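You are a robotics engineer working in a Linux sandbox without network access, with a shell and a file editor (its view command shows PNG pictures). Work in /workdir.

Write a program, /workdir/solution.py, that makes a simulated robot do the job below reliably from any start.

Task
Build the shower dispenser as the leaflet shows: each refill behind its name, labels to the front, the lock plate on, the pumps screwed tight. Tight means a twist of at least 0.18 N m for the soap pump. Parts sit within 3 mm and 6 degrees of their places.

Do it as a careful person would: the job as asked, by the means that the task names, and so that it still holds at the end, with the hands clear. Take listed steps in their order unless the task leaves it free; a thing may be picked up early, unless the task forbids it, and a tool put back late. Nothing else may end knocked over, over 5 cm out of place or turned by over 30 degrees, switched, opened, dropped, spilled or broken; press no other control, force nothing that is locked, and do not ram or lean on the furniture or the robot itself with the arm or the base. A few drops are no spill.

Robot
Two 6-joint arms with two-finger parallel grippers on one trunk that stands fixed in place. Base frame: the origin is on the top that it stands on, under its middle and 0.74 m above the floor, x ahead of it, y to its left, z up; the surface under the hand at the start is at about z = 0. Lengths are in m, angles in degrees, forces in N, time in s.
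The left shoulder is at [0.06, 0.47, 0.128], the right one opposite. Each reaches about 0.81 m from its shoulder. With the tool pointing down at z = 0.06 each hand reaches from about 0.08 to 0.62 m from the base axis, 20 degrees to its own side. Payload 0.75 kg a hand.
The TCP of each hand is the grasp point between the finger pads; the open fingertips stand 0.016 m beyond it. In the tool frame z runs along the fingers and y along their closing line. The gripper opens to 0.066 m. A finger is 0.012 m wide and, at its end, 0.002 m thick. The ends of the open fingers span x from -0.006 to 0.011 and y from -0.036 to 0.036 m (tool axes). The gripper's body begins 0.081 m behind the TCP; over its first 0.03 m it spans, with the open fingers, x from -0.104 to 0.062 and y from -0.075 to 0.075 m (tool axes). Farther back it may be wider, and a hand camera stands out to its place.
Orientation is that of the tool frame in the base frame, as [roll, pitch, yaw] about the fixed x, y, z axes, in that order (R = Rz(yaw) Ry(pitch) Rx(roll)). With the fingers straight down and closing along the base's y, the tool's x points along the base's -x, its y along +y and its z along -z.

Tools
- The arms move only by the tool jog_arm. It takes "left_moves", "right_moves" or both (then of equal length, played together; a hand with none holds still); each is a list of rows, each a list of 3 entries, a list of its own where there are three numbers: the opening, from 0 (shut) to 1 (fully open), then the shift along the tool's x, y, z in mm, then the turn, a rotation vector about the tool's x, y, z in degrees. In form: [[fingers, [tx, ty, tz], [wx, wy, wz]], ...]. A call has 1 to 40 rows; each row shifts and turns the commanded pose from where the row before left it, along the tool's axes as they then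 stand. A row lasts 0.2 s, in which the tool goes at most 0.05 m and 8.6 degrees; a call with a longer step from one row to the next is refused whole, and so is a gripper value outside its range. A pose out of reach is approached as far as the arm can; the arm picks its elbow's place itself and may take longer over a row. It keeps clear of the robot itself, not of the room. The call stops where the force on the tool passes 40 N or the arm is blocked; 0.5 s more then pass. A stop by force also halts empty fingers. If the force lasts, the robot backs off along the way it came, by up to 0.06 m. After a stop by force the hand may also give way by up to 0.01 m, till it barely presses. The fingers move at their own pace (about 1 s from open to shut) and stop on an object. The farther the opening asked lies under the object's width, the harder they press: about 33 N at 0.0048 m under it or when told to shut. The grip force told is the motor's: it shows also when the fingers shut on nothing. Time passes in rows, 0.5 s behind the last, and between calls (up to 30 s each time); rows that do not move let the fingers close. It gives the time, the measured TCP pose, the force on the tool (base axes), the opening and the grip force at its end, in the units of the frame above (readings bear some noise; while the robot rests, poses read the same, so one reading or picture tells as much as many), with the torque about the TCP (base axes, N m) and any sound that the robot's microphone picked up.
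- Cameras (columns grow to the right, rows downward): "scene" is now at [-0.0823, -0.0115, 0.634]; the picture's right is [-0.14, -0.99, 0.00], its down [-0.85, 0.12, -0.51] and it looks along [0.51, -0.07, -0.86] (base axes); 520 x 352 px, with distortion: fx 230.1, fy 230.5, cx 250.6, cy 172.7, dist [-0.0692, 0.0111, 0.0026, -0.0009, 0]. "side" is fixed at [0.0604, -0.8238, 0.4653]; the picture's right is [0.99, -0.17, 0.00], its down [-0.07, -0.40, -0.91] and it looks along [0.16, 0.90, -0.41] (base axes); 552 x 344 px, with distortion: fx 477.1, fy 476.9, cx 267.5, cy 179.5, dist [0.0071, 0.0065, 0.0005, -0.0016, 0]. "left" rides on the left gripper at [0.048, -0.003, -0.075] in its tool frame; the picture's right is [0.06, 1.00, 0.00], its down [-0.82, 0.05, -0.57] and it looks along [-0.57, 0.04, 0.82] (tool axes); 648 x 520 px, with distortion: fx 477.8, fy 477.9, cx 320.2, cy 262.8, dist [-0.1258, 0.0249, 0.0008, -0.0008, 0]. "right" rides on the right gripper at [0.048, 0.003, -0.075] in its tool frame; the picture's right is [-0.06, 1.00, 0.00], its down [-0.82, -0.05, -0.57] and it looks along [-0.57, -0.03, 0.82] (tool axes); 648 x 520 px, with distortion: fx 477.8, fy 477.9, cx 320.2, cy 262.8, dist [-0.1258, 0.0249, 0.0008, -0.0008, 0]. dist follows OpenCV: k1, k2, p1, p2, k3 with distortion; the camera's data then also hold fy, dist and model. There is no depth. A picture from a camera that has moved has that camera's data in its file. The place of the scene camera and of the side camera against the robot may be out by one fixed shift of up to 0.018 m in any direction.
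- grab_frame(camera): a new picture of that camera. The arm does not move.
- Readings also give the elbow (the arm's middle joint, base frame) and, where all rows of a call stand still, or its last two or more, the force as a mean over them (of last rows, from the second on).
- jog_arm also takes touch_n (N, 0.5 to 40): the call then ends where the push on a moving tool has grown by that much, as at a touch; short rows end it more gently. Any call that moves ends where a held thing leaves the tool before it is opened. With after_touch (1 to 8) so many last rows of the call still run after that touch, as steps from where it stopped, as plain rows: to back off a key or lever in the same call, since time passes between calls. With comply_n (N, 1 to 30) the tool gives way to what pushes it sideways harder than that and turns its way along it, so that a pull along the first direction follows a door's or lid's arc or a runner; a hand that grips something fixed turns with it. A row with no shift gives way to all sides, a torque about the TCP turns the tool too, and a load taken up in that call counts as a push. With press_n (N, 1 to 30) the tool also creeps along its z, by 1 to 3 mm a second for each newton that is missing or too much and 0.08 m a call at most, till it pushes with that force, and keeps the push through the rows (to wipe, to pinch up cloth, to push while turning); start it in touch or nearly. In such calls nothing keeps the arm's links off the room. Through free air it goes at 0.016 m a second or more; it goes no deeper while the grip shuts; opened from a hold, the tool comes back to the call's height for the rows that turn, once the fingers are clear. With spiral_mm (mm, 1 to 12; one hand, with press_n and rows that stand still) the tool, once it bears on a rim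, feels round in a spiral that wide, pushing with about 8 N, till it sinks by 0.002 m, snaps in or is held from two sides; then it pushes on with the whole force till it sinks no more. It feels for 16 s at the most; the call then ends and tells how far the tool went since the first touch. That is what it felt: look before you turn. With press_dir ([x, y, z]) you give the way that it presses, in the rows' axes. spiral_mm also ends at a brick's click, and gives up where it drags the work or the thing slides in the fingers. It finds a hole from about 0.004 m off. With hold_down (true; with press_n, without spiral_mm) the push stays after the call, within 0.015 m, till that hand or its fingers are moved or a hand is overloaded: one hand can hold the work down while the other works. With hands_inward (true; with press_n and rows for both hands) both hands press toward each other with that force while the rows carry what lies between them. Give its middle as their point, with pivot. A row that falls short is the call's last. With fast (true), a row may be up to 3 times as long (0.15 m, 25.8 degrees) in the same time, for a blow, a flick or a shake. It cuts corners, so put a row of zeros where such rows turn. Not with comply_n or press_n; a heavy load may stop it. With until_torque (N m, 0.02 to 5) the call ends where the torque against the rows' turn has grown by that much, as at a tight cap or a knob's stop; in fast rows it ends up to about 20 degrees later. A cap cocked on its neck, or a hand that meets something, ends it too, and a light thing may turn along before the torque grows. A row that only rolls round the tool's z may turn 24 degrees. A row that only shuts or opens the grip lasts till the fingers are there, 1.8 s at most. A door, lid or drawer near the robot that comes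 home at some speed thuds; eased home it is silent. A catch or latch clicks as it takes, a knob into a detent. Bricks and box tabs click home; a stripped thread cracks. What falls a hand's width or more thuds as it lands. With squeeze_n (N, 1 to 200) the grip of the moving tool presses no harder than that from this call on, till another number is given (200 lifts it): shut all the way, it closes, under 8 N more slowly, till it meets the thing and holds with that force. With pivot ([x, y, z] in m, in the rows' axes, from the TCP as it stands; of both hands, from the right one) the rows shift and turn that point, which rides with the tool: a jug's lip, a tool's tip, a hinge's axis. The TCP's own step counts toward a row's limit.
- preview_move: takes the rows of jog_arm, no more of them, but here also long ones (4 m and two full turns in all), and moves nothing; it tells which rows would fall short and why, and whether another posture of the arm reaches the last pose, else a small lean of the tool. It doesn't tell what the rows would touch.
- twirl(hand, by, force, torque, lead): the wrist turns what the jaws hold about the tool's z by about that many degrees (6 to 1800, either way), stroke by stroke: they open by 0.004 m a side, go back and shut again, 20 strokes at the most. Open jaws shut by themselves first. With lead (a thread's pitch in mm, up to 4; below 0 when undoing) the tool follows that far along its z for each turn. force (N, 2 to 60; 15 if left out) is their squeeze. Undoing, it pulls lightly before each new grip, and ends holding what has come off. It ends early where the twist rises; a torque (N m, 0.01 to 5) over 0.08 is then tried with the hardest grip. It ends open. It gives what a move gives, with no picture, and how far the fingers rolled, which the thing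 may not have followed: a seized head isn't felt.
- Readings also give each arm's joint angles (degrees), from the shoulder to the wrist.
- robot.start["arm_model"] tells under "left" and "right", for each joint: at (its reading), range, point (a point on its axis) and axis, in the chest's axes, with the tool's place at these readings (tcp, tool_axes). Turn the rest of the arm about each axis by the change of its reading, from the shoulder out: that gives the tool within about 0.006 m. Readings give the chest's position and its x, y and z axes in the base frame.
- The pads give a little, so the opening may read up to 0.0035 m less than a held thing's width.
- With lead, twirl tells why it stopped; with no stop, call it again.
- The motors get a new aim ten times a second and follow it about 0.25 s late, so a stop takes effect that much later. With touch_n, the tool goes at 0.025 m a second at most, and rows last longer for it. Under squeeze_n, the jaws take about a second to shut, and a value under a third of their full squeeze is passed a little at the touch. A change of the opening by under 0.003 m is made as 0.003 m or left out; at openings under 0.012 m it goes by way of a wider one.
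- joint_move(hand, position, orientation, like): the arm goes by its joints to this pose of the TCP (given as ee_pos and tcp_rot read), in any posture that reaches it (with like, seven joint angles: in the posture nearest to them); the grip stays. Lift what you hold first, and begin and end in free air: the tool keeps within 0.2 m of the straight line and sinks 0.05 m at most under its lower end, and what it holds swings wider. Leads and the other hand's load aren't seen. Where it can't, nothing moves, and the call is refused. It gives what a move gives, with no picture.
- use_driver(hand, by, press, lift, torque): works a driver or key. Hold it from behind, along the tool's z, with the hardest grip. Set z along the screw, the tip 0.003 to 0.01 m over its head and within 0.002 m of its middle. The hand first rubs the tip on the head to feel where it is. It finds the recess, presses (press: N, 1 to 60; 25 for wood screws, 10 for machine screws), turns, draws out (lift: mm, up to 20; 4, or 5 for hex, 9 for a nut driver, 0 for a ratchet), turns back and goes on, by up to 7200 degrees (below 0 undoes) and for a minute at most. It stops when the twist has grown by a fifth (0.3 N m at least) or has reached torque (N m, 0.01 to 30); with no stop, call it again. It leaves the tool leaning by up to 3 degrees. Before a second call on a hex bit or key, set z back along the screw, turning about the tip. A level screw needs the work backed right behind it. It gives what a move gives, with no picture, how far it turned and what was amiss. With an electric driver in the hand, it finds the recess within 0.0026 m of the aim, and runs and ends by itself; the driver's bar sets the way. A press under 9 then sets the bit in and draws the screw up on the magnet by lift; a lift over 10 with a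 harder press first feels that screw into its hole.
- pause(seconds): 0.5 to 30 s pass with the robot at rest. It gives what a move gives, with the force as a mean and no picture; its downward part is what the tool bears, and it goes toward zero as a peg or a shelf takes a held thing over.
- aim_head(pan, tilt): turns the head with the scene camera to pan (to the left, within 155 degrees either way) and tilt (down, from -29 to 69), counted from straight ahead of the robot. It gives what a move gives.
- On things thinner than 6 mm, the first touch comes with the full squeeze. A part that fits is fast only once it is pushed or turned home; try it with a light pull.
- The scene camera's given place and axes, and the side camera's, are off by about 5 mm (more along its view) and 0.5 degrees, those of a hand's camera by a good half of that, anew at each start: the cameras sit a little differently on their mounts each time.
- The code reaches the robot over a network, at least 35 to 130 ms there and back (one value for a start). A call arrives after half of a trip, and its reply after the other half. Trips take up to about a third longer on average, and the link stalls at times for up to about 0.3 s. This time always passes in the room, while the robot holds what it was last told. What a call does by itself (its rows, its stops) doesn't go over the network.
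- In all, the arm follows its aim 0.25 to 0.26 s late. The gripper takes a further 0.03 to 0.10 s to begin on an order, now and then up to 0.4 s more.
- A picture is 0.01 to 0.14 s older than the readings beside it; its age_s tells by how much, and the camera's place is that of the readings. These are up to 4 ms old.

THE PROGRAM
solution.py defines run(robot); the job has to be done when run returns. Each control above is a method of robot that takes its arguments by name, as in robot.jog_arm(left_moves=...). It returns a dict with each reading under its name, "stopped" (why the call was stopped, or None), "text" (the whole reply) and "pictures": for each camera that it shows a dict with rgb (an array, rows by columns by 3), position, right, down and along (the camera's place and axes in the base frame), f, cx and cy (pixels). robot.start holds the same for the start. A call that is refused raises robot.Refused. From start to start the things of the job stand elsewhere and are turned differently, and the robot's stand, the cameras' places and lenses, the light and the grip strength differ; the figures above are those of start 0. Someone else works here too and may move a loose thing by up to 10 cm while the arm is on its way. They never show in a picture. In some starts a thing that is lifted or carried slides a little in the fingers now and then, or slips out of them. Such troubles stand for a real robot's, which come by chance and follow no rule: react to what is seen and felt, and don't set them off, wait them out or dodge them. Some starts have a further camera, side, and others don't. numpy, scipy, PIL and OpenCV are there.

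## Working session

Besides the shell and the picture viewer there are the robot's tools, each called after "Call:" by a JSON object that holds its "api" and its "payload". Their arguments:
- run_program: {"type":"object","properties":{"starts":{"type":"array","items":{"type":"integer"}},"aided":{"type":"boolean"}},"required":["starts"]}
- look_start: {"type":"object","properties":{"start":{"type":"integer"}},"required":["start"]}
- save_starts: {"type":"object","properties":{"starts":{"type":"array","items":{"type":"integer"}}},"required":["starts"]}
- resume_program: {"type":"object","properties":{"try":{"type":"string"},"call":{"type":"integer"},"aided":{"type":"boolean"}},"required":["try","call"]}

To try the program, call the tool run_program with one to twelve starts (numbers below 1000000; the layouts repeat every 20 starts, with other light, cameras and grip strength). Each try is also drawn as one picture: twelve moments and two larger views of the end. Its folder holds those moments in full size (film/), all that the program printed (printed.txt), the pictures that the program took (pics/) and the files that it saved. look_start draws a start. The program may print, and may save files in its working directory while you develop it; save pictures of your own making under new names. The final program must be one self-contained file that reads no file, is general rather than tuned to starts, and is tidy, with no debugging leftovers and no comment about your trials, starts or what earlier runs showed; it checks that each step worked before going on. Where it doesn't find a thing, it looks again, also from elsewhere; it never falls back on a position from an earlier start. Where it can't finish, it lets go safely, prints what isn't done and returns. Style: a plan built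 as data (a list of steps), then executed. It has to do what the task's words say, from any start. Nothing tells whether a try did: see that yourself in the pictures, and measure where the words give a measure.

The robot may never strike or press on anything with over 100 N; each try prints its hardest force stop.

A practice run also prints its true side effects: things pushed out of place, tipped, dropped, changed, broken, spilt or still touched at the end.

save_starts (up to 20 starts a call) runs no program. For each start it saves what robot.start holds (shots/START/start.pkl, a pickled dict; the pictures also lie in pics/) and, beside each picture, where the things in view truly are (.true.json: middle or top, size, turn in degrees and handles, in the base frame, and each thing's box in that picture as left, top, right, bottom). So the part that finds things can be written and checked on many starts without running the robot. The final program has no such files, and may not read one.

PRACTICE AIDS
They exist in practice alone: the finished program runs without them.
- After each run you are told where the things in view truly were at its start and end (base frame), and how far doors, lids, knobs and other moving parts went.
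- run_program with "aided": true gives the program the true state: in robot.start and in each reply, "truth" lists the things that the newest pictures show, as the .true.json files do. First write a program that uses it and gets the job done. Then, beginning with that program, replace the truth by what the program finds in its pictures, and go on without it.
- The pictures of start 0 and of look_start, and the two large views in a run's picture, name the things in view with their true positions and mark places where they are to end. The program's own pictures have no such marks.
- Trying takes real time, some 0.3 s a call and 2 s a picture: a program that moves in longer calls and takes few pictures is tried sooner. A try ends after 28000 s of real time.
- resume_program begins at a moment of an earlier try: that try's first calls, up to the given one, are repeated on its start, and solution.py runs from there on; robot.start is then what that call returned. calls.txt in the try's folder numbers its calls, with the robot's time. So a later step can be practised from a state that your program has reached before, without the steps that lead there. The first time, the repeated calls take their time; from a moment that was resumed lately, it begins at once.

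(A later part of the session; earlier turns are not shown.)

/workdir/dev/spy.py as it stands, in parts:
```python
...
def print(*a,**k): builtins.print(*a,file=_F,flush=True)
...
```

```bash
cd /workdir; cat src/h_eyes.py
```

```text
# ---------------------------------------------------------------- looking

HEAD_AIMS = ((0, 62), (30, 60), (-30, 60))
OVERVIEWS = ((0.28, 0.25), (0.14, 0.14), (0.36, 0.06), (0.36, -0.06), (0.14, -0.14), (0.28, -0.3))
PLAIN, SURE, MATCHED, MISSING = 0.75, 0.62, 0.47, 0.35
IN_GRIP = {"bottle": spread(2, 0.4, 2, 0.4, 2.5, 0.35), "plate": spread(2, 0.4, 2, 2.5, 2.5, 1),
           "pump": spread(2, 0.5, 2, 2.5, 2.5, 2.5)}


def play_of(thing):
    """How far a thing may have shifted unseen."""
    if thing.held():
        return 3 * IN_GRIP[thing.kind]
    if thing.kind == "pump":
        return spread(3, 3, 4, 4, 4, 30)
    if thing.world.pinned(thing):
        return spread(0.7, 0.7, 0.3, 0.3, 0.3, 1.5)
    if thing.parent:
        return spread(0.7, 0.7, 4, 1.5, 1.5, 1.5)
    return spread(5, 5, 0, 0, 0, 4) if thing.kind in ("holder", "stand") else spread(5, 5, 3, 3, 3, 5)


class Eyes:
    """Finds the things, keeps their poses true and reads their labels."""

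    def __init__(self, robot, room, arms):
        self.robot, self.room, self.arms = robot, room, arms
        self.head = Frame(room, None, np.eye(4), PLAY)
        self.rng = np.random.default_rng(0)
        self.signs = {0: {}, np.pi: {}}
        self.begin_anew()

    def refit(self, view, thing, fit):
        """A clearly better fit, if the thing, what it stands in or the camera may have shifted; else the old one."""
        before = self.room.covariance.copy()
        thing.loosen(play_of(thing))
        if thing.parent and not thing.held():
            thing.root().loosen(play_of(thing.root()))
        (view.camera.parent or view.camera).loosen(4 * PLAY)
        wide = self.room.fit(view, thing, guesses=thing.slides() if thing.held() else ())
        least = max(fit["score"] + (0.04 if thing.held() else 0.1), MATCHED)
        if wide and wide["score"] > least and wide["count"] > 0.8 * fit["count"]:
            return wide
        self.room.covariance = before
        return fit

    def fit_in_turn(self, view, things, doubted):
        fits = {}
        for thing in things:
            fit = self.room.fit(view, thing)
            astray = fit and not thing.parent and fit["score"] < MATCHED and view.share(thing.shape, fit) > 0.6
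            if astray or (fit and thing in doubted):
                fit = self.refit(view, thing, fit)
            if fit:
                fits[thing] = fit
                if fit["score"] > MATCHED:
                    self.room.learn(thing, view.camera, fit)
        return fits

    def track(self, view, doubted=()):
        """Corrects the poses by a picture, and gives the score of each thing that should show in it.

        While the camera's place is vague, a thing may be taken for its neighbour; so each is tried first.
        """
        room = self.room
        sizes = {thing: len(view.outline(thing.shape, room.relation(thing, view.camera)[0],
                                         room.screens(view, thing))["points"])
                 for thing in room.parts if thing.place and thing is not room.leaflet}
        things = sorted((thing for thing in sizes if sizes[thing] >= 30), key=sizes.get, reverse=True)
        vague = things and np.trace(room.doubt(things[0], view.camera)[:3, :3]) > 0.015 ** 2
        before, outcomes = room.state(), []
        for first in range(len(things) if vague else 1):
            room.restore(before)
            fits = self.fit_in_turn(view, things[first:] + things[:first], doubted)
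            outcomes.append((sum((MATCHED - fit["score"]) * fit["count"] for fit in fits.values()), fits, room.state()))
        _, fits, after = cheapest(outcomes)[0]
        room.restore(after)
        return {thing: fit["score"] for thing, fit in fits.items()}

    def read(self, view, thing):
        """Notes what shows of a bottle's label or of the holder's names."""
        T, others = self.room.relation(thing, view.camera)[0], self.room.screens(view, thing)
        if thing.kind == "holder":
            for turn, x in itertools.product(self.signs, POCKETS):
                light = view.patch(T @ pose(x * MM * X) @ turned(Z * turn), SIGN, others)
                if light is not None:
                    self.signs[turn][x] = refill_of_hue(hue_of(light))
        if thing.kind == "bottle" and np.linalg.norm(T[:3, 3]) < 0.38:
            for face in range(4):
                light = view.patch(T @ turned(Z * face * np.pi / 2), LABEL, others)
                if light is not None:
                    white = refill_of_hue(hue_of(light)) == "conditioner"
                    ink = ink_in(light) if thing.name == "conditioner" else float(white)
                    self.room.ink[thing].setdefault(face, []).append(ink)

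    def hand_view(self, arm):
        self.room.redraw_holder()
        view = arm.view()
        view.cover_fingers(arm.opening)
        view.cover_balls(arm.other.balls())
        return view

    def scene_view(self, aim=HEAD_AIMS[0]):
        self.room.redraw_holder()
        if aim != self.aim:
            self.robot.aim_head(pan=aim[0], tilt=aim[1])
        picture = self.robot.grab_frame(camera="scene")["pictures"]["scene"]
        if aim != self.aim:
            self.head.seat(None, picture_pose(picture), spread(11, 11, 12, 0.5, 0.5, 0.5))
        view = View(picture, self.head)
        for arm in self.arms:
            view.cover_balls(arm.balls())
        if aim != self.aim:
            self.track(view)
        self.aim = aim
        return view

    def see_fingers(self, arm):
        """Finds where a hand's camera sits from the look of the open fingers."""
        fit = arm.view().fit(finger_shape(arm.opening), self.room.relation(arm.tool, arm.camera)[0],
                             self.room.doubt(arm.tool, arm.camera))
        if fit and fit["score"] > MATCHED:
            self.room.learn(arm.tool, arm.camera, fit)
            self.mounted.add(arm)

    def look(self, arm, *subjects):
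        """Looks with a hand's camera, and makes sure that the subjects and loose bottles are where they should be."""
        view = self.hand_view(arm)
        scores = self.track(view, subjects)
        for thing in scores:
            if scores[thing] > MATCHED:
                self.read(view, thing)
        for thing in (*subjects, *(bottle for bottle in self.room.bottles if not bottle.parent)):
            if thing in scores and max(scores[other] for other in scores if other.rides_on(thing)) < MISSING:
                if thing.held():
                    arm.doubts += 1
                    thing.loosen(8 * IN_GRIP[thing.kind])
                elif self.room.pinned(thing):
                    thing.root().loosen(play_of(thing.root()))
                else:
                    thing.lose()
                raise Trouble(f"the {thing.name} is not where it was")
        return scores

    def glance(self):
        """Makes sure by the head's camera that nothing on the table has been moved."""
        view, room, moved = self.scene_view(), self.room, []
        for thing in room.parts:
            if thing.place and thing.parent is None:
                fit = room.fit(view, thing, spread(3, 3, 1, 0.5, 0.5, 1))
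                if fit and fit["score"] < SURE and view.share(thing.shape, fit) > 0.5:
                    merit, _, best = self.detect(view, thing)
                    better = merit > MATCHED and best["score"] > fit["score"] + 0.15
                    if better and apart(view.camera.pose() @ best["pose"], thing.pose())[0] < 0.01:
                        thing.loosen(play_of(thing))
                    elif better or fit["score"] < MISSING:
                        thing.lose()
                        moved.append(f"the {thing.name} has been moved")
        if moved:
            raise Trouble(", ".join(moved))

    def go_and_see(self, arms, points, facing=None, **options):
        """Takes a hand to a vantage from which all the points show."""
        things = [(thing.shape, inv(thing.pose())) for thing in self.room.things()] if len(points) > 1 else []
        choices = [choice for arm in arms if not arm.load()
                   for choice in vantages(arm, np.mean(points, 0), facing, self.rng, **options)]
        for _, arm, T in cheapest(choices):
            eye = apply(T, arm.camera.local[:3, 3])
            if (not any(shape.hides(apply(back, points), apply(back, eye)).any() for shape, back in things)
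                    and clearance(arm, [T], FULL_OPENING)[0] > 0.03 and arm.way_to(T)):
                arm.open_wide()
                arm.travel(T)
                return arm
        return None

    def inspect(self, arm, thing):
        """Looks at a thing from close by."""
        if not self.go_and_see([arm], [thing.middle()]):
            raise Trouble(f"the {thing.name} can't be looked at")
        if self.look(arm, thing).get(thing, 0) > MATCHED:
            self.close_looks[arm].append(thing)

    def inspect_field(self, thing, T, field):
        """Looks at a field that faces -y in the frame T of a thing; False if there is no vantage."""
        T = thing.pose() @ T
        corners = [(x * field["half"][0], -field["out"] - 3, field["height"] + z * field["half"][1])
                   for x, z in itertools.product((-1.4, 0, 1.4), (-1.2, 1.2))]
        arm = self.go_and_see(self.arms, apply(T, MM * np.array(corners)), -T[:3, 1])
        if arm:
            self.look(arm, thing)
        return arm is not None

    def peek(self, arm, base):
        """Looks at the holder or the stand from a little aside, past the thing in the hand."""
        view, room = self.hand_view(arm), self.room

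        def edges_seen(shift):
            T = pose(-shift) @ base.pose()
            return len(view.outline(base.shape, inv(view.camera.pose()) @ T, room.screens(view, base, T))["points"])

        shifts = self.rng.uniform((-0.08, -0.08, 0), (0.08, 0.08, 0.05), (40, 3))
        for shift in sorted(shifts, key=edges_seen, reverse=True):
            way = sweep(arm.side, arm.pose(), pose(shift) @ arm.pose())
            if joint_room(arm, way[-1:]) > 4 * DEG and clearance(arm, way, arm.opening, arm.carried()).min() > 0.011:
                arm.travel(way[-1])
                self.look(arm, base)
                return

    def match(self, view, thing, place):
        """The merit of a place for a thing, the place and the fit there; a plate seen on edge could be anywhere."""
        T = place.pose()
        shape = thing.shape if place.parent is self.room.holder else SOUGHT.get(thing.name, thing.shape)
        doubt = level_doubt(T, np.hypot(place.sigma, spread(5, 5, 6, 1.5, 1.5, 4)))
        fit = view.fit(shape, inv(view.camera.pose()) @ T, doubt, self.room.screens(view, thing, T))
        if not fit or (thing.kind == "bottle" and refill_of_hue(hue_of(view.inside(fit["edges"]))) != thing.name):
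            return 0, place, fit
        if thing.kind == "plate" and angle_between(fit["pose"][:3, 2], -unit(fit["pose"][:3, 3])) > 72 * DEG:
            return 0, place, fit
        return fit["score"] * min(view.share(shape, fit) / 0.7, 1) ** 0.5, place, fit

    def detect(self, view, thing, closely=False):
        """The best match for a thing at rest anywhere in the picture; closely, also askew on other things."""
        room, shape = self.room, SOUGHT.get(thing.name, thing.shape)
        others = [other for other in room.things() if other.kind != "wall" and not other.rides_on(thing)]
        seated = [self.match(view, thing, place) for place in room.sockets(thing)]
        matches = [(0, None, None)] + seated
        for attitudes, step, sigma in RESTS[thing.kind]:
            if closely or max(match[0] for match in matches) < SURE:
                poses = view.without(others).scan(shape, attitudes, step)
                poses = (T for T in poses if thing is room.leaflet or room.gap(thing, T) > -0.012)
                for T in itertools.islice(poses, 12):
                    if thing.kind in ("holder", "stand") and dot(T[:3, 0], thing.pose()[:3, 0]) < 0:
                        T = T @ turned(Z * np.pi)
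                    matches.append(self.match(view, thing, Place(None, T, sigma)))
        if closely and max(match[0] for match in matches) < PLAIN:
            tiles = thing.middle()[:2] + TILE * np.array(list(itertools.product((-0.5, 0.5), repeat=2)))
            poses = view.scan(shape, tumbled(thing, self.rng), 0.007, tiles, Ground(others))
            askew = [self.match(view, thing, Place(None, T, ASKEW, 0.05)) for T in itertools.islice(poses, 40)]
            matches += [(merit - 0.05, place, fit) for merit, place, fit in askew
                        if fit and room.gap(thing, view.camera.pose() @ fit["pose"]) > -0.025]
        best = max(matches, key=lambda match: match[0])
        alike = [match for match in seated if match[0] > MISSING and coaxial(match[2]["pose"], best[2]["pose"])]
        return best[0], *max(alike or [best], key=lambda match: match[0])[1:]

    def find(self, view, thing, least, closely=False):
        merit, place, fit = self.detect(view, thing, closely)
        if merit > least:
            thing.put(place)
            if place.parent is None:
                thing.loosen(spread(30, 30, 0, 0, 0, 15))
            self.room.learn(thing, view.camera, fit)
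            thing.loosen(place.sigma / 2)
            self.room.note_found(thing)
            self.read(view, thing)
        return merit > least

    def overview(self, arms, point):
        arm = self.go_and_see(arms, [point], distances=(0.28, 0.36))
        if arm:
            view = self.hand_view(arm)
            self.track(view)
            return view
        return None

    def search_round(self, thing):
        """Looks closely round the place where a stray thing was seen last, or seems to be."""
        place, T = thing.place, thing.pose()
        for least in (SURE, SURE, MATCHED + 0.05, MATCHED + 0.05):
            thing.lose()
            view = self.overview(self.arms, np.r_[thing.middle()[:2], 0.05])
            if view and self.find(view, thing, least, closely=True):
                return
        if place:
            thing.put(Place(None, T, ASKEW, place.depth))

    def search(self, views, least):
        """Looks through one view after another till nothing is lost."""
        for view in filter(None, views):
            absent = set()
            for thing in self.lost():
                if thing.name not in absent and not self.find(view, thing, least):
                    absent.add(thing.name)
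            if not self.lost():
                return

    def lost(self):
        return [thing for thing in self.room.parts if not thing.place and thing not in self.unfound]

    def locate(self):
        """Finds whatever isn't located: with the head, then with the hands' cameras."""
        if not self.lost():
            return
        for arm in self.arms:
            arm.park()
        self.search(map(self.scene_view, HEAD_AIMS), SURE)
        for thing in self.room.parts:
            if thing.strayed:
                self.search_round(thing)
            thing.strayed = False
        if self.lost():
            self.search((self.overview([self.arms[y < 0]], (x, y, 0.03)) for x, y in OVERVIEWS), MATCHED + 0.05)
        self.unfound.update(self.lost())

    def begin_anew(self):
        """Forgets what it has made out of the cameras and the arms, and where things stand on the table."""
        for frame in self.room.frames:
            frame.reset()
        self.aim, self.unfound, self.mounted = None, set(), set()
        self.close_looks = {arm: [] for arm in self.arms}
```

```bash
cd /workdir; cat src/j_job.py; cat dev/replay.py
```

```text
# ---------------------------------------------------------------- the plan

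MOST_ACTIONS, MOST_TROUBLES, MOST_ROUNDS = 36, 8, 3


@dataclass
class Step:
    """A step is taken again and again until its check holds."""
    name: str
    action: object
    check: object
    arguments: tuple = ()


class Job:
    """The actions and checks of which the plan is made."""

    def __init__(self, robot):
        self.room = Room()
        self.arms = [Arm(robot, self.room, side) for side in SHOULDER]
        self.arms[0].other, self.arms[1].other = reversed(self.arms)
        self.eyes = Eyes(robot, self.room, self.arms)
        self.hands = Hands(self.room, self.arms, self.eyes)
        self.reviewed = set()

    def see_fingers(self, arm):
        arm.open_wide()
        self.eyes.see_fingers(arm)
        if not self.fingers_seen(arm):
            self.eyes.inspect(arm, self.room.holder)

    def fingers_seen(self, arm):
        return arm in self.eyes.mounted

    def look_over(self, arm, thing, _count):
        self.eyes.inspect(arm, thing)

    def looked_over(self, arm, thing, count):
        return self.eyes.close_looks[arm].count(thing) >= count

    def read_names(self):
        signs = self.eyes.signs
        unread = [(turn, x) for turn, names in signs.items() for x in (0, -PITCH, PITCH)
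                  if x not in names and len(set(names.values())) == len(names)]
        if not unread:
            signs.update((turn, {}) for turn in list(signs))
        if not any(self.eyes.inspect_field(self.room.holder, pose(x * MM * X) @ turned(Z * turn), SIGN)
                   for turn, x in unread):
            raise Trouble("the names can't be read")

    def names_read(self):
        """A blank side reads alike all along; on the front, two names tell the third."""
        for turn, names in self.eyes.signs.items():
            if self.room.front is None and len(set(names.values())) == len(names) >= 2:
                rest_x = [x for x in POCKETS if x not in names]
                self.room.front = turn
                self.room.pocket_of = dict.fromkeys(REFILLS, sum(rest_x)) | {name: x for x, name in names.items()}
        return self.room.front is not None

    def read_label(self, bottle):
        faces = [face for face in range(4) if face not in self.room.ink[bottle]]
        if not faces:
            self.room.ink[bottle].clear()
        elif not any(self.eyes.inspect_field(bottle, turned(Z * face * np.pi / 2), LABEL) for face in faces):
            self.hands.bring([bottle], self.room.stops(bottle)[8:40])

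    def label_read(self, bottle):
        return bottle.place is not None and self.room.label_turn(bottle) is not None

    def fit_refill(self, bottle):
        if not self.label_read(bottle):
            return self.read_label(bottle)
        self.hands.bring([bottle], [self.room.own_pocket(bottle)])

    def refill_fitted(self, bottle):
        return self.label_read(bottle) and sits_in(bottle, self.room.own_pocket(bottle))

    def review_label(self, bottle):
        if not self.refill_fitted(bottle):
            return self.fit_refill(bottle)
        face = round((self.room.front - heading(bottle.local)) / (np.pi / 2)) % 4
        if np.median(self.room.ink[bottle].get(face, [0])) < INKED:
            self.eyes.inspect_field(bottle, turned(Z * face * np.pi / 2), LABEL)
        self.reviewed.add(bottle)

    def label_reviewed(self, bottle):
        return bottle in self.reviewed and self.refill_fitted(bottle)

    def fit_plate(self):
        self.hands.bring([self.room.plate], [self.room.plate_seat(turn) for turn in (0, np.pi)])

    def plate_fitted(self):
        return any(sits_in(self.room.plate, self.room.plate_seat(turn)) for turn in (0, np.pi))

    def set_pump(self, bottle):
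        """Sets a pump on, if possible so that its spout will point to the front when it is tight."""
        room = self.room
        own = [pump for pump in room.pumps if pump.parent is bottle]
        loose = own or [pump for pump in room.pumps if pump.parent not in room.bottles]
        self.hands.threads.pop(bottle, None)
        self.hands.bring(loose, [room.neck(bottle, (THREAD_TURN + turn) * DEG, cost=5 * bool(turn))
                                 for turn in range(0, 360, 60)])

    def pump_set(self, bottle):
        return self.room.pump_on(bottle) is not None

    def screw_pump(self, bottle):
        if self.pump_set(bottle):
            if not self.hands.overshot(bottle):
                return self.hands.screw(bottle)
            self.hands.unscrew(bottle)
        self.set_pump(bottle)

    def pump_tight(self, bottle):
        thread = self.hands.threads.get(bottle)
        return self.pump_set(bottle) and thread is not None and thread.tight and not self.hands.overshot(bottle)

    def review_pumps(self):
        """The work on one pump may jolt another loose."""
        for bottle in self.room.bottles:
            if not self.pump_tight(bottle):
                return self.screw_pump(bottle)
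        self.hands.review(next(bottle for bottle in self.room.bottles if bottle not in self.hands.seen_tight))

    def pumps_reviewed(self):
        return all(self.pump_tight(bottle) and bottle in self.hands.seen_tight for bottle in self.room.bottles)

    def park(self):
        self.hands.put_aside()
        for arm in self.arms:
            arm.park()

    def parked(self):
        return all(arm.parked and not arm.load() for arm in self.arms)

    def survey_plan(self):
        room, (left, right) = self.room, self.arms
        return [
            Step("see the right fingers", self.see_fingers, self.fingers_seen, (right,)),
            Step("see the left fingers", self.see_fingers, self.fingers_seen, (left,)),
            Step("look over the pumps", self.look_over, self.looked_over, (right, room.stand, 2)),
            Step("look over the holder", self.look_over, self.looked_over, (right, room.holder, 2)),
            Step("look over the holder", self.look_over, self.looked_over, (left, room.holder, 2)),
            Step("read the names", self.read_names, self.names_read),
            *(Step(f"find the {bottle.name} label", self.read_label, self.label_read, (bottle,))
              for bottle in room.bottles),
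        ]

    def assembly_plan(self):
        """The leaflet's steps; of like parts, the one that has to be reached over the others goes first."""
        room = self.room
        bottles = sorted(room.bottles, key=lambda bottle: room.pocket(room.pocket_of[bottle.name], 0).pose()[1, 3])
        steps = [Step(f"put the {bottle.name} behind its name", self.fit_refill, self.refill_fitted, (bottle,))
                 for bottle in bottles]
        steps += [Step(f"see the {bottle.name} label in front", self.review_label, self.label_reviewed, (bottle,))
                  for bottle in bottles]
        steps += [Step("put the lock plate on", self.fit_plate, self.plate_fitted)]
        for bottle in reversed(bottles):
            steps += [Step(f"set a pump on the {bottle.name}", self.set_pump, self.pump_set, (bottle,)),
                      Step(f"screw the {bottle.name} pump tight", self.screw_pump, self.pump_tight, (bottle,))]
        return steps + [Step("see that the pumps have stayed tight", self.review_pumps, self.pumps_reviewed)]

    def take(self, step):
        """Takes a step till it is done; False if it can't be."""
        troubles = 0
        for _ in range(MOST_ACTIONS):
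            try:
                self.eyes.locate()
                if step.check(*step.arguments):
                    return True
                step.action(*step.arguments)
            except Trouble as trouble:
                print(f"{step.name}: {trouble}")
                with contextlib.suppress(Trouble):
                    self.hands.recover()
                troubles += 1
                if troubles == MOST_TROUBLES:
                    break
        return step.check(*step.arguments)


def sits_in(thing, place):
    distance, angle = apart(thing.pose(), place.pose())
    return thing.parent is place.parent and distance < 4 * MM and angle < 5 * DEG


def run(robot):
    job = Job(robot)
    for _ in range(MOST_ROUNDS):
        plan = job.survey_plan()
        if all(map(job.take, plan)):
            plan = job.assembly_plan()
            all(map(job.take, plan))
        finish = Step("clear the hands", job.park, job.parked)
        job.take(finish)
        undone = [step.name for step in plan + [finish] if not step.check(*step.arguments)]
        if not undone:
            break
        job.eyes.begin_anew()
    for bottle, thread in job.hands.threads.items():
        print(f"The {bottle.name} pump is screwed on by {thread.end:.0f} degrees, with {thread.twist:.2f} N m."
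              if thread.tight else f"The {bottle.name} pump is loose.")
    print("Not done: " + "; ".join(undone) if undone else "The dispenser is built.")
# offline replay of a run: load(dir) gives the log with pictures; upto(L, call) gives the job. LIB=020 uses that run's code.
import sys,glob,os,pickle; sys.path.insert(0,'/workdir/dev')
if os.environ.get('LIB'): exec(open('/workdir/dev/old/%s.py'%os.environ['LIB']).read().split('\nimport pickle,time')[0])
else: from lib import *
exec(open('/workdir/dev/dbg.py').read())
class Stop(BaseException): pass
class Pic(dict):
    def __getitem__(s,k):
        return cv2.imread(dict.__getitem__(s,'file'))[...,::-1].copy() if k=='rgb' else dict.__getitem__(s,k)
def load(d):
    d=glob.glob('/workdir/runs/'+d)[0]
    L=pickle.load(open(d+'/log.pkl','rb'))
    fs=sorted(glob.glob(d+'/pics/*.png'),key=lambda f:int(os.path.basename(f).split('_')[0]))
    fs=[f for f in fs if not os.path.basename(f).startswith('000')]
    for c in L[0][2]['pictures']: L[0][2]['pictures'][c]=Pic(L[0][2]['pictures'][c],file=f'{d}/pics/000_{c}.png')
    i=0
    for n,k,o in L:
        if n=='grab_frame':
            assert k['camera'] in os.path.basename(fs[i]),(fs[i],k)
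            o['pictures'][k['camera']]=Pic(o['pictures'][k['camera']],file=fs[i]); i+=1
    return L
class Replay:
    class Refused(Exception): pass
    def __init__(s,L,stop=1e9): s.L=L; s.start=L[0][2]; s.i=0; s.stop=stop
    def __getattr__(s,name):
        def f(**k):
            s.i+=1
            if s.i>s.stop or s.i>=len(s.L) or s.L[s.i][0]!=name or k.get('camera')!=s.L[s.i][1].get('camera'):
                print('replay ends at',s.i,name); raise Stop
            return s.L[s.i][2]
        return f
def upto(L,stop):
    jobs=[]; init=Job.__init__
    def hook(s,r): init(s,r); jobs.append(s)
    Job.__init__=hook
    try: run(Replay(L,stop))
    except Stop: pass
    finally: Job.__init__=init
    return jobs[0]
```

```bash
cd /workdir; cat runs/040_start369/printed.txt | cut -c1-200 | head -80; ls runs/040_start369 | head -30; head -c 9000 runs/040_start369/spy.txt
```

```text
The dispenser is built. END calls 542 cpu 658 
calls.txt
film
film.png
log.pkl
pics
printed.txt
solution.py
spy.txt
v006.jpg
v010.jpg
v012.jpg
v016.jpg
v018.jpg
v023.jpg
v025.jpg
v027.jpg
v032.jpg
v040.jpg
v045.jpg
v053.jpg
v055.jpg
v063.jpg
v065.jpg
v067.jpg
v073.jpg
v075.jpg
v077.jpg
v079.jpg
v081.jpg
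v083.jpg
#0 t=0 cpu=0 STEP see the right fingers
#6   see 
#6   detect leaflet 0.94 (None, array([622.36, 117.85, 110.58]), '', 29)
#6   detect holder 0.86 (None, array([319.42,  29.53,  68.4 ]), '', 1)
#6   detect pump stand 0.79 (None, array([ 224.08, -240.21,   33.86]), '', 1)
#6   detect shampoo 0.77 (None, array([401.24, 221.1 ,  62.  ]), '', 1)
#6   detect body wash 0.77 (None, array([291.25, 239.24,  58.92]), '', 3)
#6   detect conditioner 0.81 (None, array([357.72, 331.9 ,  50.93]), '', 0)
#6   detect lock plate 0.84 (None, array([136.86,  56.68,  18.99]), '', 1)
#6   detect pump 0.86 ('pump stand', array([ 289.18, -247.53,   70.66]), '', 1)
#6   detect pump 0.84 ('pump stand', array([ 223.44, -250.17,   69.68]), '', 2)
#6   detect pump 0.81 ('pump stand', array([ 158.08, -251.88,   72.8 ]), '', 2)
#7 t=11 cpu=40 STEP see the left fingers
#8 t=11 cpu=40 STEP look over the pumps
#10   see holde 0.80 *pump  0.85{0.1 -5.2 0.0 -0.1 t0/0} pump 0.79 pump 0.91 pump 0.74 lock  0.89
#12   see holde 0.77 pump 0.80 pump 0.91 pump 0.76 *pump  0.83{1.7 -2.6 0.1 -0.1 t0/0}
#12 t=51 cpu=47 STEP look over the holder
#16   see *holde 0.86{-0.8 -0.5 0.1 0.6 t0/0} shamp 0.86 body  0.86 condi 0.80
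#18   see *holde 0.84{-1.1 0.3 0.2 0.6 t0/0} shamp 0.90 body  0.89 condi 0.88
#18 t=60 cpu=49 STEP look over the holder
#23   see *holde 0.38{-74.1 47.3 0.2 1.6 t0/0}
#25   see *holde 0.54{-41.4 56.3 0.2 -5.4 t0/0}
#27   see *holde 0.58{-38.5 57.2 0.2 -4.0 t0/0}
#27 t=76 cpu=51 STEP read the names
#32   see *holde 0.11{-38.1 57.0 0.2 -4.0 t0/0} lock  0.74 shamp 0.50 body  0.95
read the names: the holder is not where it was
#38   detect holder 0.89 (None, array([407.  , -10.93,  73.11]), '', 0)
#40   see *holde 0.66{15.4 3.0 -0.1 -1.1 t0/0} lock  0.78 body  0.69 shamp 0.70
#40 t=108 cpu=58 STEP find the shampoo label
#45   see lock  0.48 *shamp 0.18{17.5 3.4 -0.2 0.2 t0/0} body  0.23 holde 0.21
find the shampoo label: the shampoo is not where it was
#50   detect lock plate 0.84 (None, array([154.13,  63.81,  18.21]), '', 1)
#51   detect shampoo 0.79 (None, array([423.44, 225.29,  58.36]), '', 1)
#53   see holde 0.15 body  0.05 condi 0.01
#53   detect shampoo+ 0.92 (None, array([365.05, 198.95,  60.18]), '', 1)
#55   see *shamp 0.89{-39.3 -20.6 -0.0 -3.5 t0/0} condi 0.07 body  0.20 holde 0.09
find the shampoo label: the body wash is not where it was
#60   detect shampoo 0.81 (None, array([423.53, 225.03,  58.61]), '', 0)
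#61   detect shampoo 0.81 (None, array([423.57, 225.05,  58.65]), '', 1)
#61   detect body wash 0.79 (None, array([310.31, 241.17,  60.91]), '', 3)
#63   see holde 0.11 body  0.09 condi 0.00
#63   detect shampoo+ 0.93 (None, array([365.94, 202.39,  58.89]), '', 0)
#65   see holde 0.11 condi 0.19 shamp 0.91 lock  0.36
#65   detect body wash+ 0.85 (None, array([256.68, 223.72,  58.78]), '', 0)
#67   see *shamp 0.86{-39.5 -20.5 0.0 -3.3 t0/0} condi 0.09 holde 0.12 body  0.86 lock  0.00
find the shampoo label: the conditioner is not where it was
#70   detect shampoo 0.82 (None, array([422.95, 224.81,  58.36]), '', 1)
#70   detect body wash 0.77 (None, array([310.04, 241.04,  60.53]), '', 3)
#71   detect shampoo 0.81 (None, array([423.26, 224.98,  58.28]), '', 1)
#71   detect body wash 0.78 (None, array([310.  , 241.14,  60.28]), '', 3)
#71   detect conditioner 0.83 (None, array([373.  , 335.1 ,  55.08]), '', 0)
#73   see holde 0.08 body  0.15
#73   detect shampoo+ 0.87 (None, array([366.39, 201.98,  60.1 ]), '', 0)
#75   see holde 0.08 lock  0.32 shamp 0.83 pump  0.24
#75   detect body wash+ 0.85 (None, array([257.57, 223.92,  58.53]), '', 0)
#77   see holde 0.09 shamp 0.80 lock  0.34 body  0.87
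#77   detect conditioner+ 0.88 (None, array([320.91, 313.28,  59.68]), '', 0)
#79   see *shamp 0.88{-38.4 -20.1 0.0 -3.9 t0/0} holde 0.07 condi 0.96 body  0.79
#79 t=231 cpu=117 STEP find the body wash label
#81   see *body  0.87{-38.7 -13.5 -0.0 -2.7 t0/0} condi 0.90 lock  0.10 shamp 0.91
#83   see lock  0.50 *body  0.86{-37.5 -13.4 -0.1 -2.7 t0/0} shamp 0.93 condi 0.77
#85   see lock  0.50 holde 0.13 *body  0.93{-37.7 -14.4 -0.1 -2.6 t0/0} condi 0.93 pump  0.26 shamp 0.90
#85 t=245 cpu=119 STEP find the conditioner label
#87   see holde 0.10 *condi 0.91{-32.0 -18.0 0.1 -3.8 t0/0} shamp 0.87 body  0.92 pump  0.19
 signs {0: {-80: 'shampoo', 0: 'conditioner', 80: 'body wash'}, 3.141592653589793: {-80: 'conditioner', 0: 'conditioner', 80: 'conditioner'}} ink {'shampoo': {2: [0.0], 0: [0.0], 3: [0.0]}, 'body wash': {0: [0.0], 1: [0.0], 2: [0.0]}, 'conditioner': {0: [0.019999999552965164], 1: [0.009999999776482582], 2: [0.23000000417232513]}} offsets [array([-3.48,  0.16, -0.5 ,  1.51,  1.51, -0.27]), array([-0.07,  0.17, -0.3 ,  0.12, -0.35,  0.45])]
#87 t=248 cpu=120 STEP put the shampoo behind its name
#87  pick shampoo left tilt 40
#92   see *shamp 0.79{-36.9 -20.9 -0.0 -3.9 t0/0} condi 0.92
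#93   detect shampoo 0.82 (None, array([432.95, 228.19,  47.14]), '', 0)
#93   detect body wash 0.78 (None, array([309.79, 240.44,  61.37]), '', 2)
#93   detect conditioner 0.60 (None, array([408.73, 319.77,  18.75]), '', 90)
#93   detect lock plate 0.84 (None, array([153.75,  62.7 ,  18.48]), '', 1)
put the shampoo behind its name: the shampoo has been moved, the body wash has been moved, the conditioner has been moved, the lock plate has been moved
#99   detect shampoo 0.83 (None, array([422.68, 223.87,  58.73]), '', 1)
#99   detect body wash 0.79 (None, array([309.78, 240.29,  60.41]), '', 3)
#99   detect conditioner 0.82 (None, array([372.74, 334.26,  55.01]), '', 1)
#99   detect lock plate 0.84 (None, array([153.52,  62.65,  18.82]), '', 1)
#102   see holde 0.11 body  0.08 condi 0.01
#102   detect shampoo+ 0.95 (None, array([368.93, 201.41,  58.62]), '', 0)
#104   see holde 0.13 shamp 0.93 condi 0.10 lock  0.02
#104   detect body wash+ 0.66 (None, array([259.28, 221.2 ,  57.43]), '', 0)
#106   see holde 0.15 shamp 0.93 body  0.96
#106   detect conditioner+ 0.94 (None, array([322.1 , 312.13,  60.05]), '', 0)
#108   see pump  0.13
#108   detect lock plate+ 0.96 (None, array([93.16, 54.09, 20.42]), '', 1)
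#110   see *shamp 0.89{-37.5 -21.9 0.1 -3.4 t0/0} condi 0.86 holde 0.08 body  0.96
#114   see holde 0.16 *shamp 0.92{-37.7 -21.7 0.0 -3.4 t0/0} lock  0.92 body  0.77
#114  pick shampoo left tilt 40
#118   see *shamp 0.85{-37.8 -21.5 0.0 -3.4 t0/0} condi 0.90
#119   detect shampoo 0.82 (None, array([431.9 , 227.61,  48.18]), '', 1)
#119   detect body wash 0.78 (None, array([309.79, 240.49,  60.7 ]), '', 2)
#119   detect conditioner 0.57 (None, array([403.38, 313.89,  24.79]), '', 89)
#119   detect lock plate 0.84 (None, array([153.6 ,  62.54,  18.35]), '', 1)
put the shampoo behind its name: the shampoo has been moved, the body wash has been moved, the conditioner has been moved, the lock plate has been moved
#125   detect shampoo 0.80 (None, array([428.79, 226.41,  52.  ]), '', 0)
#125   detect body wash 0.78 (None, array([309.87, 240.21,  60.06]), '', 3)
#125   detect conditioner 0.82 (None, array([372.87, 334.11,  54.8 ]), '', 1)
#125   detect lock plate 0.84 (None, array([153.58,  62.51,  18.75]), '', 1)
#128   see holde 0.13
#128   detect shampoo+ 0.83 (None, array([367.72, 199.69,  58.74]), '', 0)
#130   see holde 0.08 condi 0.02 shamp 0.93 lock  0.32 pump  0.55 pump -0.00
#130   detect body wash+ 0.79 (None, array([263.53, 224.2 ,  58.27]), '', 0)
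#132   see holde 0.10 shamp 0.90
#132   detect conditioner+ 0.92 (None, array([324.57, 315.57,  59.2 ]), '', 0)
#134   see holde 0.08 pump  0.01 pump 0.80 pump 0.80 pump 0.00
#134   detect lock plate+ 0.94 (None, array([98.69, 55.04, 18.35]), '', 1)
#136   see *shamp 0.89{-33.0 -15.3 -0.0 -2.3 t0/0} condi 0.86 body  0.82 holde 0.05
#140   see lock  0.94 *shamp 0.94{-33.2 -15.2 -0.0 -2.4 t0/0} body  0.82 holde 0.10
#140  pick shampoo left tilt 40
#144   see *shamp 0.82{-33.3 -15.2 0.0 -2.3 t0/0} condi 0.90
#145   detect shampoo 0.87 (None, array([429.92, 225.65,  51.83]), '', 0)
#145   detect body wash 0.78 (None, array([310.68, 240.05,  60.75]), '', 2)
#145   detect conditioner 0.56 (None, array([409.94, 319.76,  26.59]), '', 91)
#145   detect lock plate 0.84 (None, array([154.12,  63.17,  18.26]), '', 1)
put the shampoo behind its name: the shampoo has been moved, the body wash has been moved, the conditioner has been moved, the lock plate has been moved
#151   detect shampoo 0.84 (None, array([430.31, 226.03,  51.62]), '', 0)
#151   detect body wash 0.80 (None, array([310.82, 240.09,  60.35]), '', 2)
#151   detect conditioner 0.82 (None, array([374.27, 333.65,  55.21]), '', 1)
#151   detect lock plate 0.83 (None, array([153.97,  63.05,  18.83]), '', 1)
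#154   see holde 0.10 body  0.02
#154   detect shampoo+ 0.90 (None, array([372.51, 207.79,  59.47]), '', 0)
#156   see holde 0.12 shamp 0.94 condi 0.06 lock  0.14
#156   detect body wash+ 0.79 (None, array([262.61, 225.88,  58.57]), '', 0)
#158   see body  0.94 shamp 0.93
#158   detect conditioner+ 0.95 (None, array([323.74, 317.28,  59.55]), '', 0)
#160   see pum
```

```bash
cd /workdir; python -c "
import cv2,numpy as np
ims=[cv2.imread(f'runs/040_start369/v0{n}.jpg') for n in (23,25,27,32)]
print([i.shape for i in ims])
cv2.imwrite('tmp/m.png',np.vstack([np.hstack(ims[:2]),np.hstack(ims[2:])]))"; cat dev/spy.py | head -120
```

```text
[(520, 648, 3), (520, 648, 3), (520, 648, 3), (520, 648, 3)]
import builtins
_F=open('spy.txt','w')
def print(*a,**k): builtins.print(*a,file=_F,flush=True)
NAMES={'holder':'dispenser holder','plate':'lock plate','pump':'soap pump','stand':'pump stand'}
def _err(th):
    n=NAMES.get(th.kind,th.name+' refill'); ts=[t for t in (_R.truth or []) if t['name']==n]
    if not ts: return ''
    c=apply(th.pose(),OFF[n]); t=min(ts,key=lambda t:np.linalg.norm(c-t['centre'])); per=90 if th.kind=='bottle' else 360 if th.kind=='pump' else 180
    return '{%.1f %.1f %.1f %.1f t%.0f/%d}'%(*((c-t['centre'])/MM),(heading(th.pose())/DEG-t['yaw']+per/2)%per-per/2,angle_between(th.pose()[:3,2],Z)/DEG,t['tilt'])
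def _n(): return '#%d'%(len(_R.log)-1)
def spy(cls,name,after=None,before=None):
    f=getattr(cls,name); static=isinstance(cls.__dict__[name],staticmethod)
    def g(*a,**k):
        if before: before(*a,**k)
        o=f(*a,**k)
        if after: after(o,*a,**k)
        return o
    setattr(cls,name,staticmethod(g) if static else g)
def _track(o,s,view,doubted=()):
    print(_n(),'  see',' '.join('%s%s %.2f%s'%('*'*(t in doubted),t.name[:5],v,_err(t) if t in doubted else '') for t,v in o.items()))
    cv2.imwrite('v%03d.jpg'%(len(_R.log)-1),draw(view,s.room,1))
spy(Eyes,'track',_track)
spy(Eyes,'detect',lambda o,s,v,t,c=False:print(_n(),'  detect',t.name+'+'*c,'%.2f'%o[0],o[1] and (o[1].parent and o[1].parent.name,apply(v.camera.pose()@o[2]['pose'],t.shape.centre())/MM,'askew'*(o[1].sigma is ASKEW),round(angle_between((v.camera.pose()@o[2]['pose'])[:3,2],Z)/DEG))))
spy(Hands,'shed',None,lambda s,a,t:print(_n(),'SHED',t.name))
spy(Job,'take',lambda o,s,st:o or print('FAILED',st.name),lambda s,st:print(_n(),'t=%.0f cpu=%.0f'%(max(o.get('time_s',0) for _,_,o in _R.log[-9:]),time.process_time()),'STEP',st.name))
spy(Job,'assembly_plan',None,lambda s:print(' signs',s.eyes.signs,'ink',{b.name:{f:np.round(v,2).tolist() for f,v in i.items()} for b,i in s.room.ink.items()},'offsets',[a.joints.offsets/DEG for a in s.arms]))
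spy(Hands,'pick',lambda o,s,a,t,g:print(_n(),'  picked',a.opening,'in hand',md(log(g@t.local))),lambda s,a,t,g:print(_n(),' pick',t.name,a.side,'tilt %.0f'%(angle_between(g[:3,2],-Z)/DEG)))
spy(Hands,'set_down',lambda o,s,a,t,p:print(_n(),'  set',md(log(inv(p.pose())@t.pose()))),lambda s,a,t,p:print(_n(),' set_down',t.name,'on',p.parent and p.parent.name,p.pose()[:3,3]/MM))
spy(Hands,'lower',lambda o,a,t,T,d:print(_n(),'  lowered',md(log(inv(T)@t.pose())),a.reply[a.side+'_ft_force']),lambda a,t,T,d:print(_n(),'  lower from',md(log(inv(T)@t.pose()))))
_lk=Eyes.look
def _look(s,arm,*sub):
    th=arm.load(); a=th and th.local
    o=_lk(s,arm,*sub)
    if th and (np.linalg.norm(apply(inv(th.local),PAD)-apply(inv(a),PAD))>.0025 or apart(a,th.local)[1]>4*DEG): print(_n(),'SLID',th.name,(apply(inv(th.local),PAD)-apply(inv(a),PAD))/MM,'%.0f'%(apart(a,th.local)[1]/DEG))
    return o
Eyes.look=_look
spy(Eyes,'peek',None,lambda s,a,b:print(_n(),'  peek'))
spy(World,'vagueness',lambda o,*a:print(_n(),'  vague %.2f'%(o/MM)))
spy(Hands,'twist',lambda o,a:_TW.append(round(float(o),2)))
_TW=[]
def _screw(o,s,b):
    print(_n(),'  stroke',[a.side for a in s.arms if not a.parked],'now %.0f'%s.screwed(b),'guess %.0f'%s.threads[b].turn,'z %.1f'%(s.room.pump_on(b).local[2,3]/MM),'tight',s.threads[b].tight,_TW); _TW.clear()
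spy(Hands,'screw',_screw)
spy(Hands,'start_thread',lambda o,s,a,p,pl:print(_n(),'  started %.0f'%s.threads[pl.parent].turn))
spy(Hands,'review',lambda o,s,b:print(_n(),'  REVIEW',b.name[:4],'%.1f sd %.1f'%(s.screwed(b)-s.threads[b].end,s.room.doubt(s.room.pump_on(b),b)[5,5]**.5/DEG),s.threads[b].tight))
_run=run
def run(robot):
    global _R
    _R=Logged(robot)
    try: _run(_R)
    except Exception: traceback.print_exc(file=_F); builtins.print('CRASH')
    finally:
        _R.save(False); print('END calls',len(_R.log),'cpu %.0f'%time.process_time()); _F.close(); builtins.print(*open('spy.txt').read().split('\n')[-3:])
spy(Hands,'unscrew',lambda o,s,b:print(_n(),'  UNSCREWED %.0f'%s.screwed(b)),lambda s,b:print(_n(),'  UNSCREW from %.0f'%s.screwed(b)))
spy(Hands,'end_stroke',lambda o,s,a,b,f:f<0 and print(_n(),'  undo stroke %.0f -> %.0f guess %.0f'%(f,o,s.threads[b].turn)))
```

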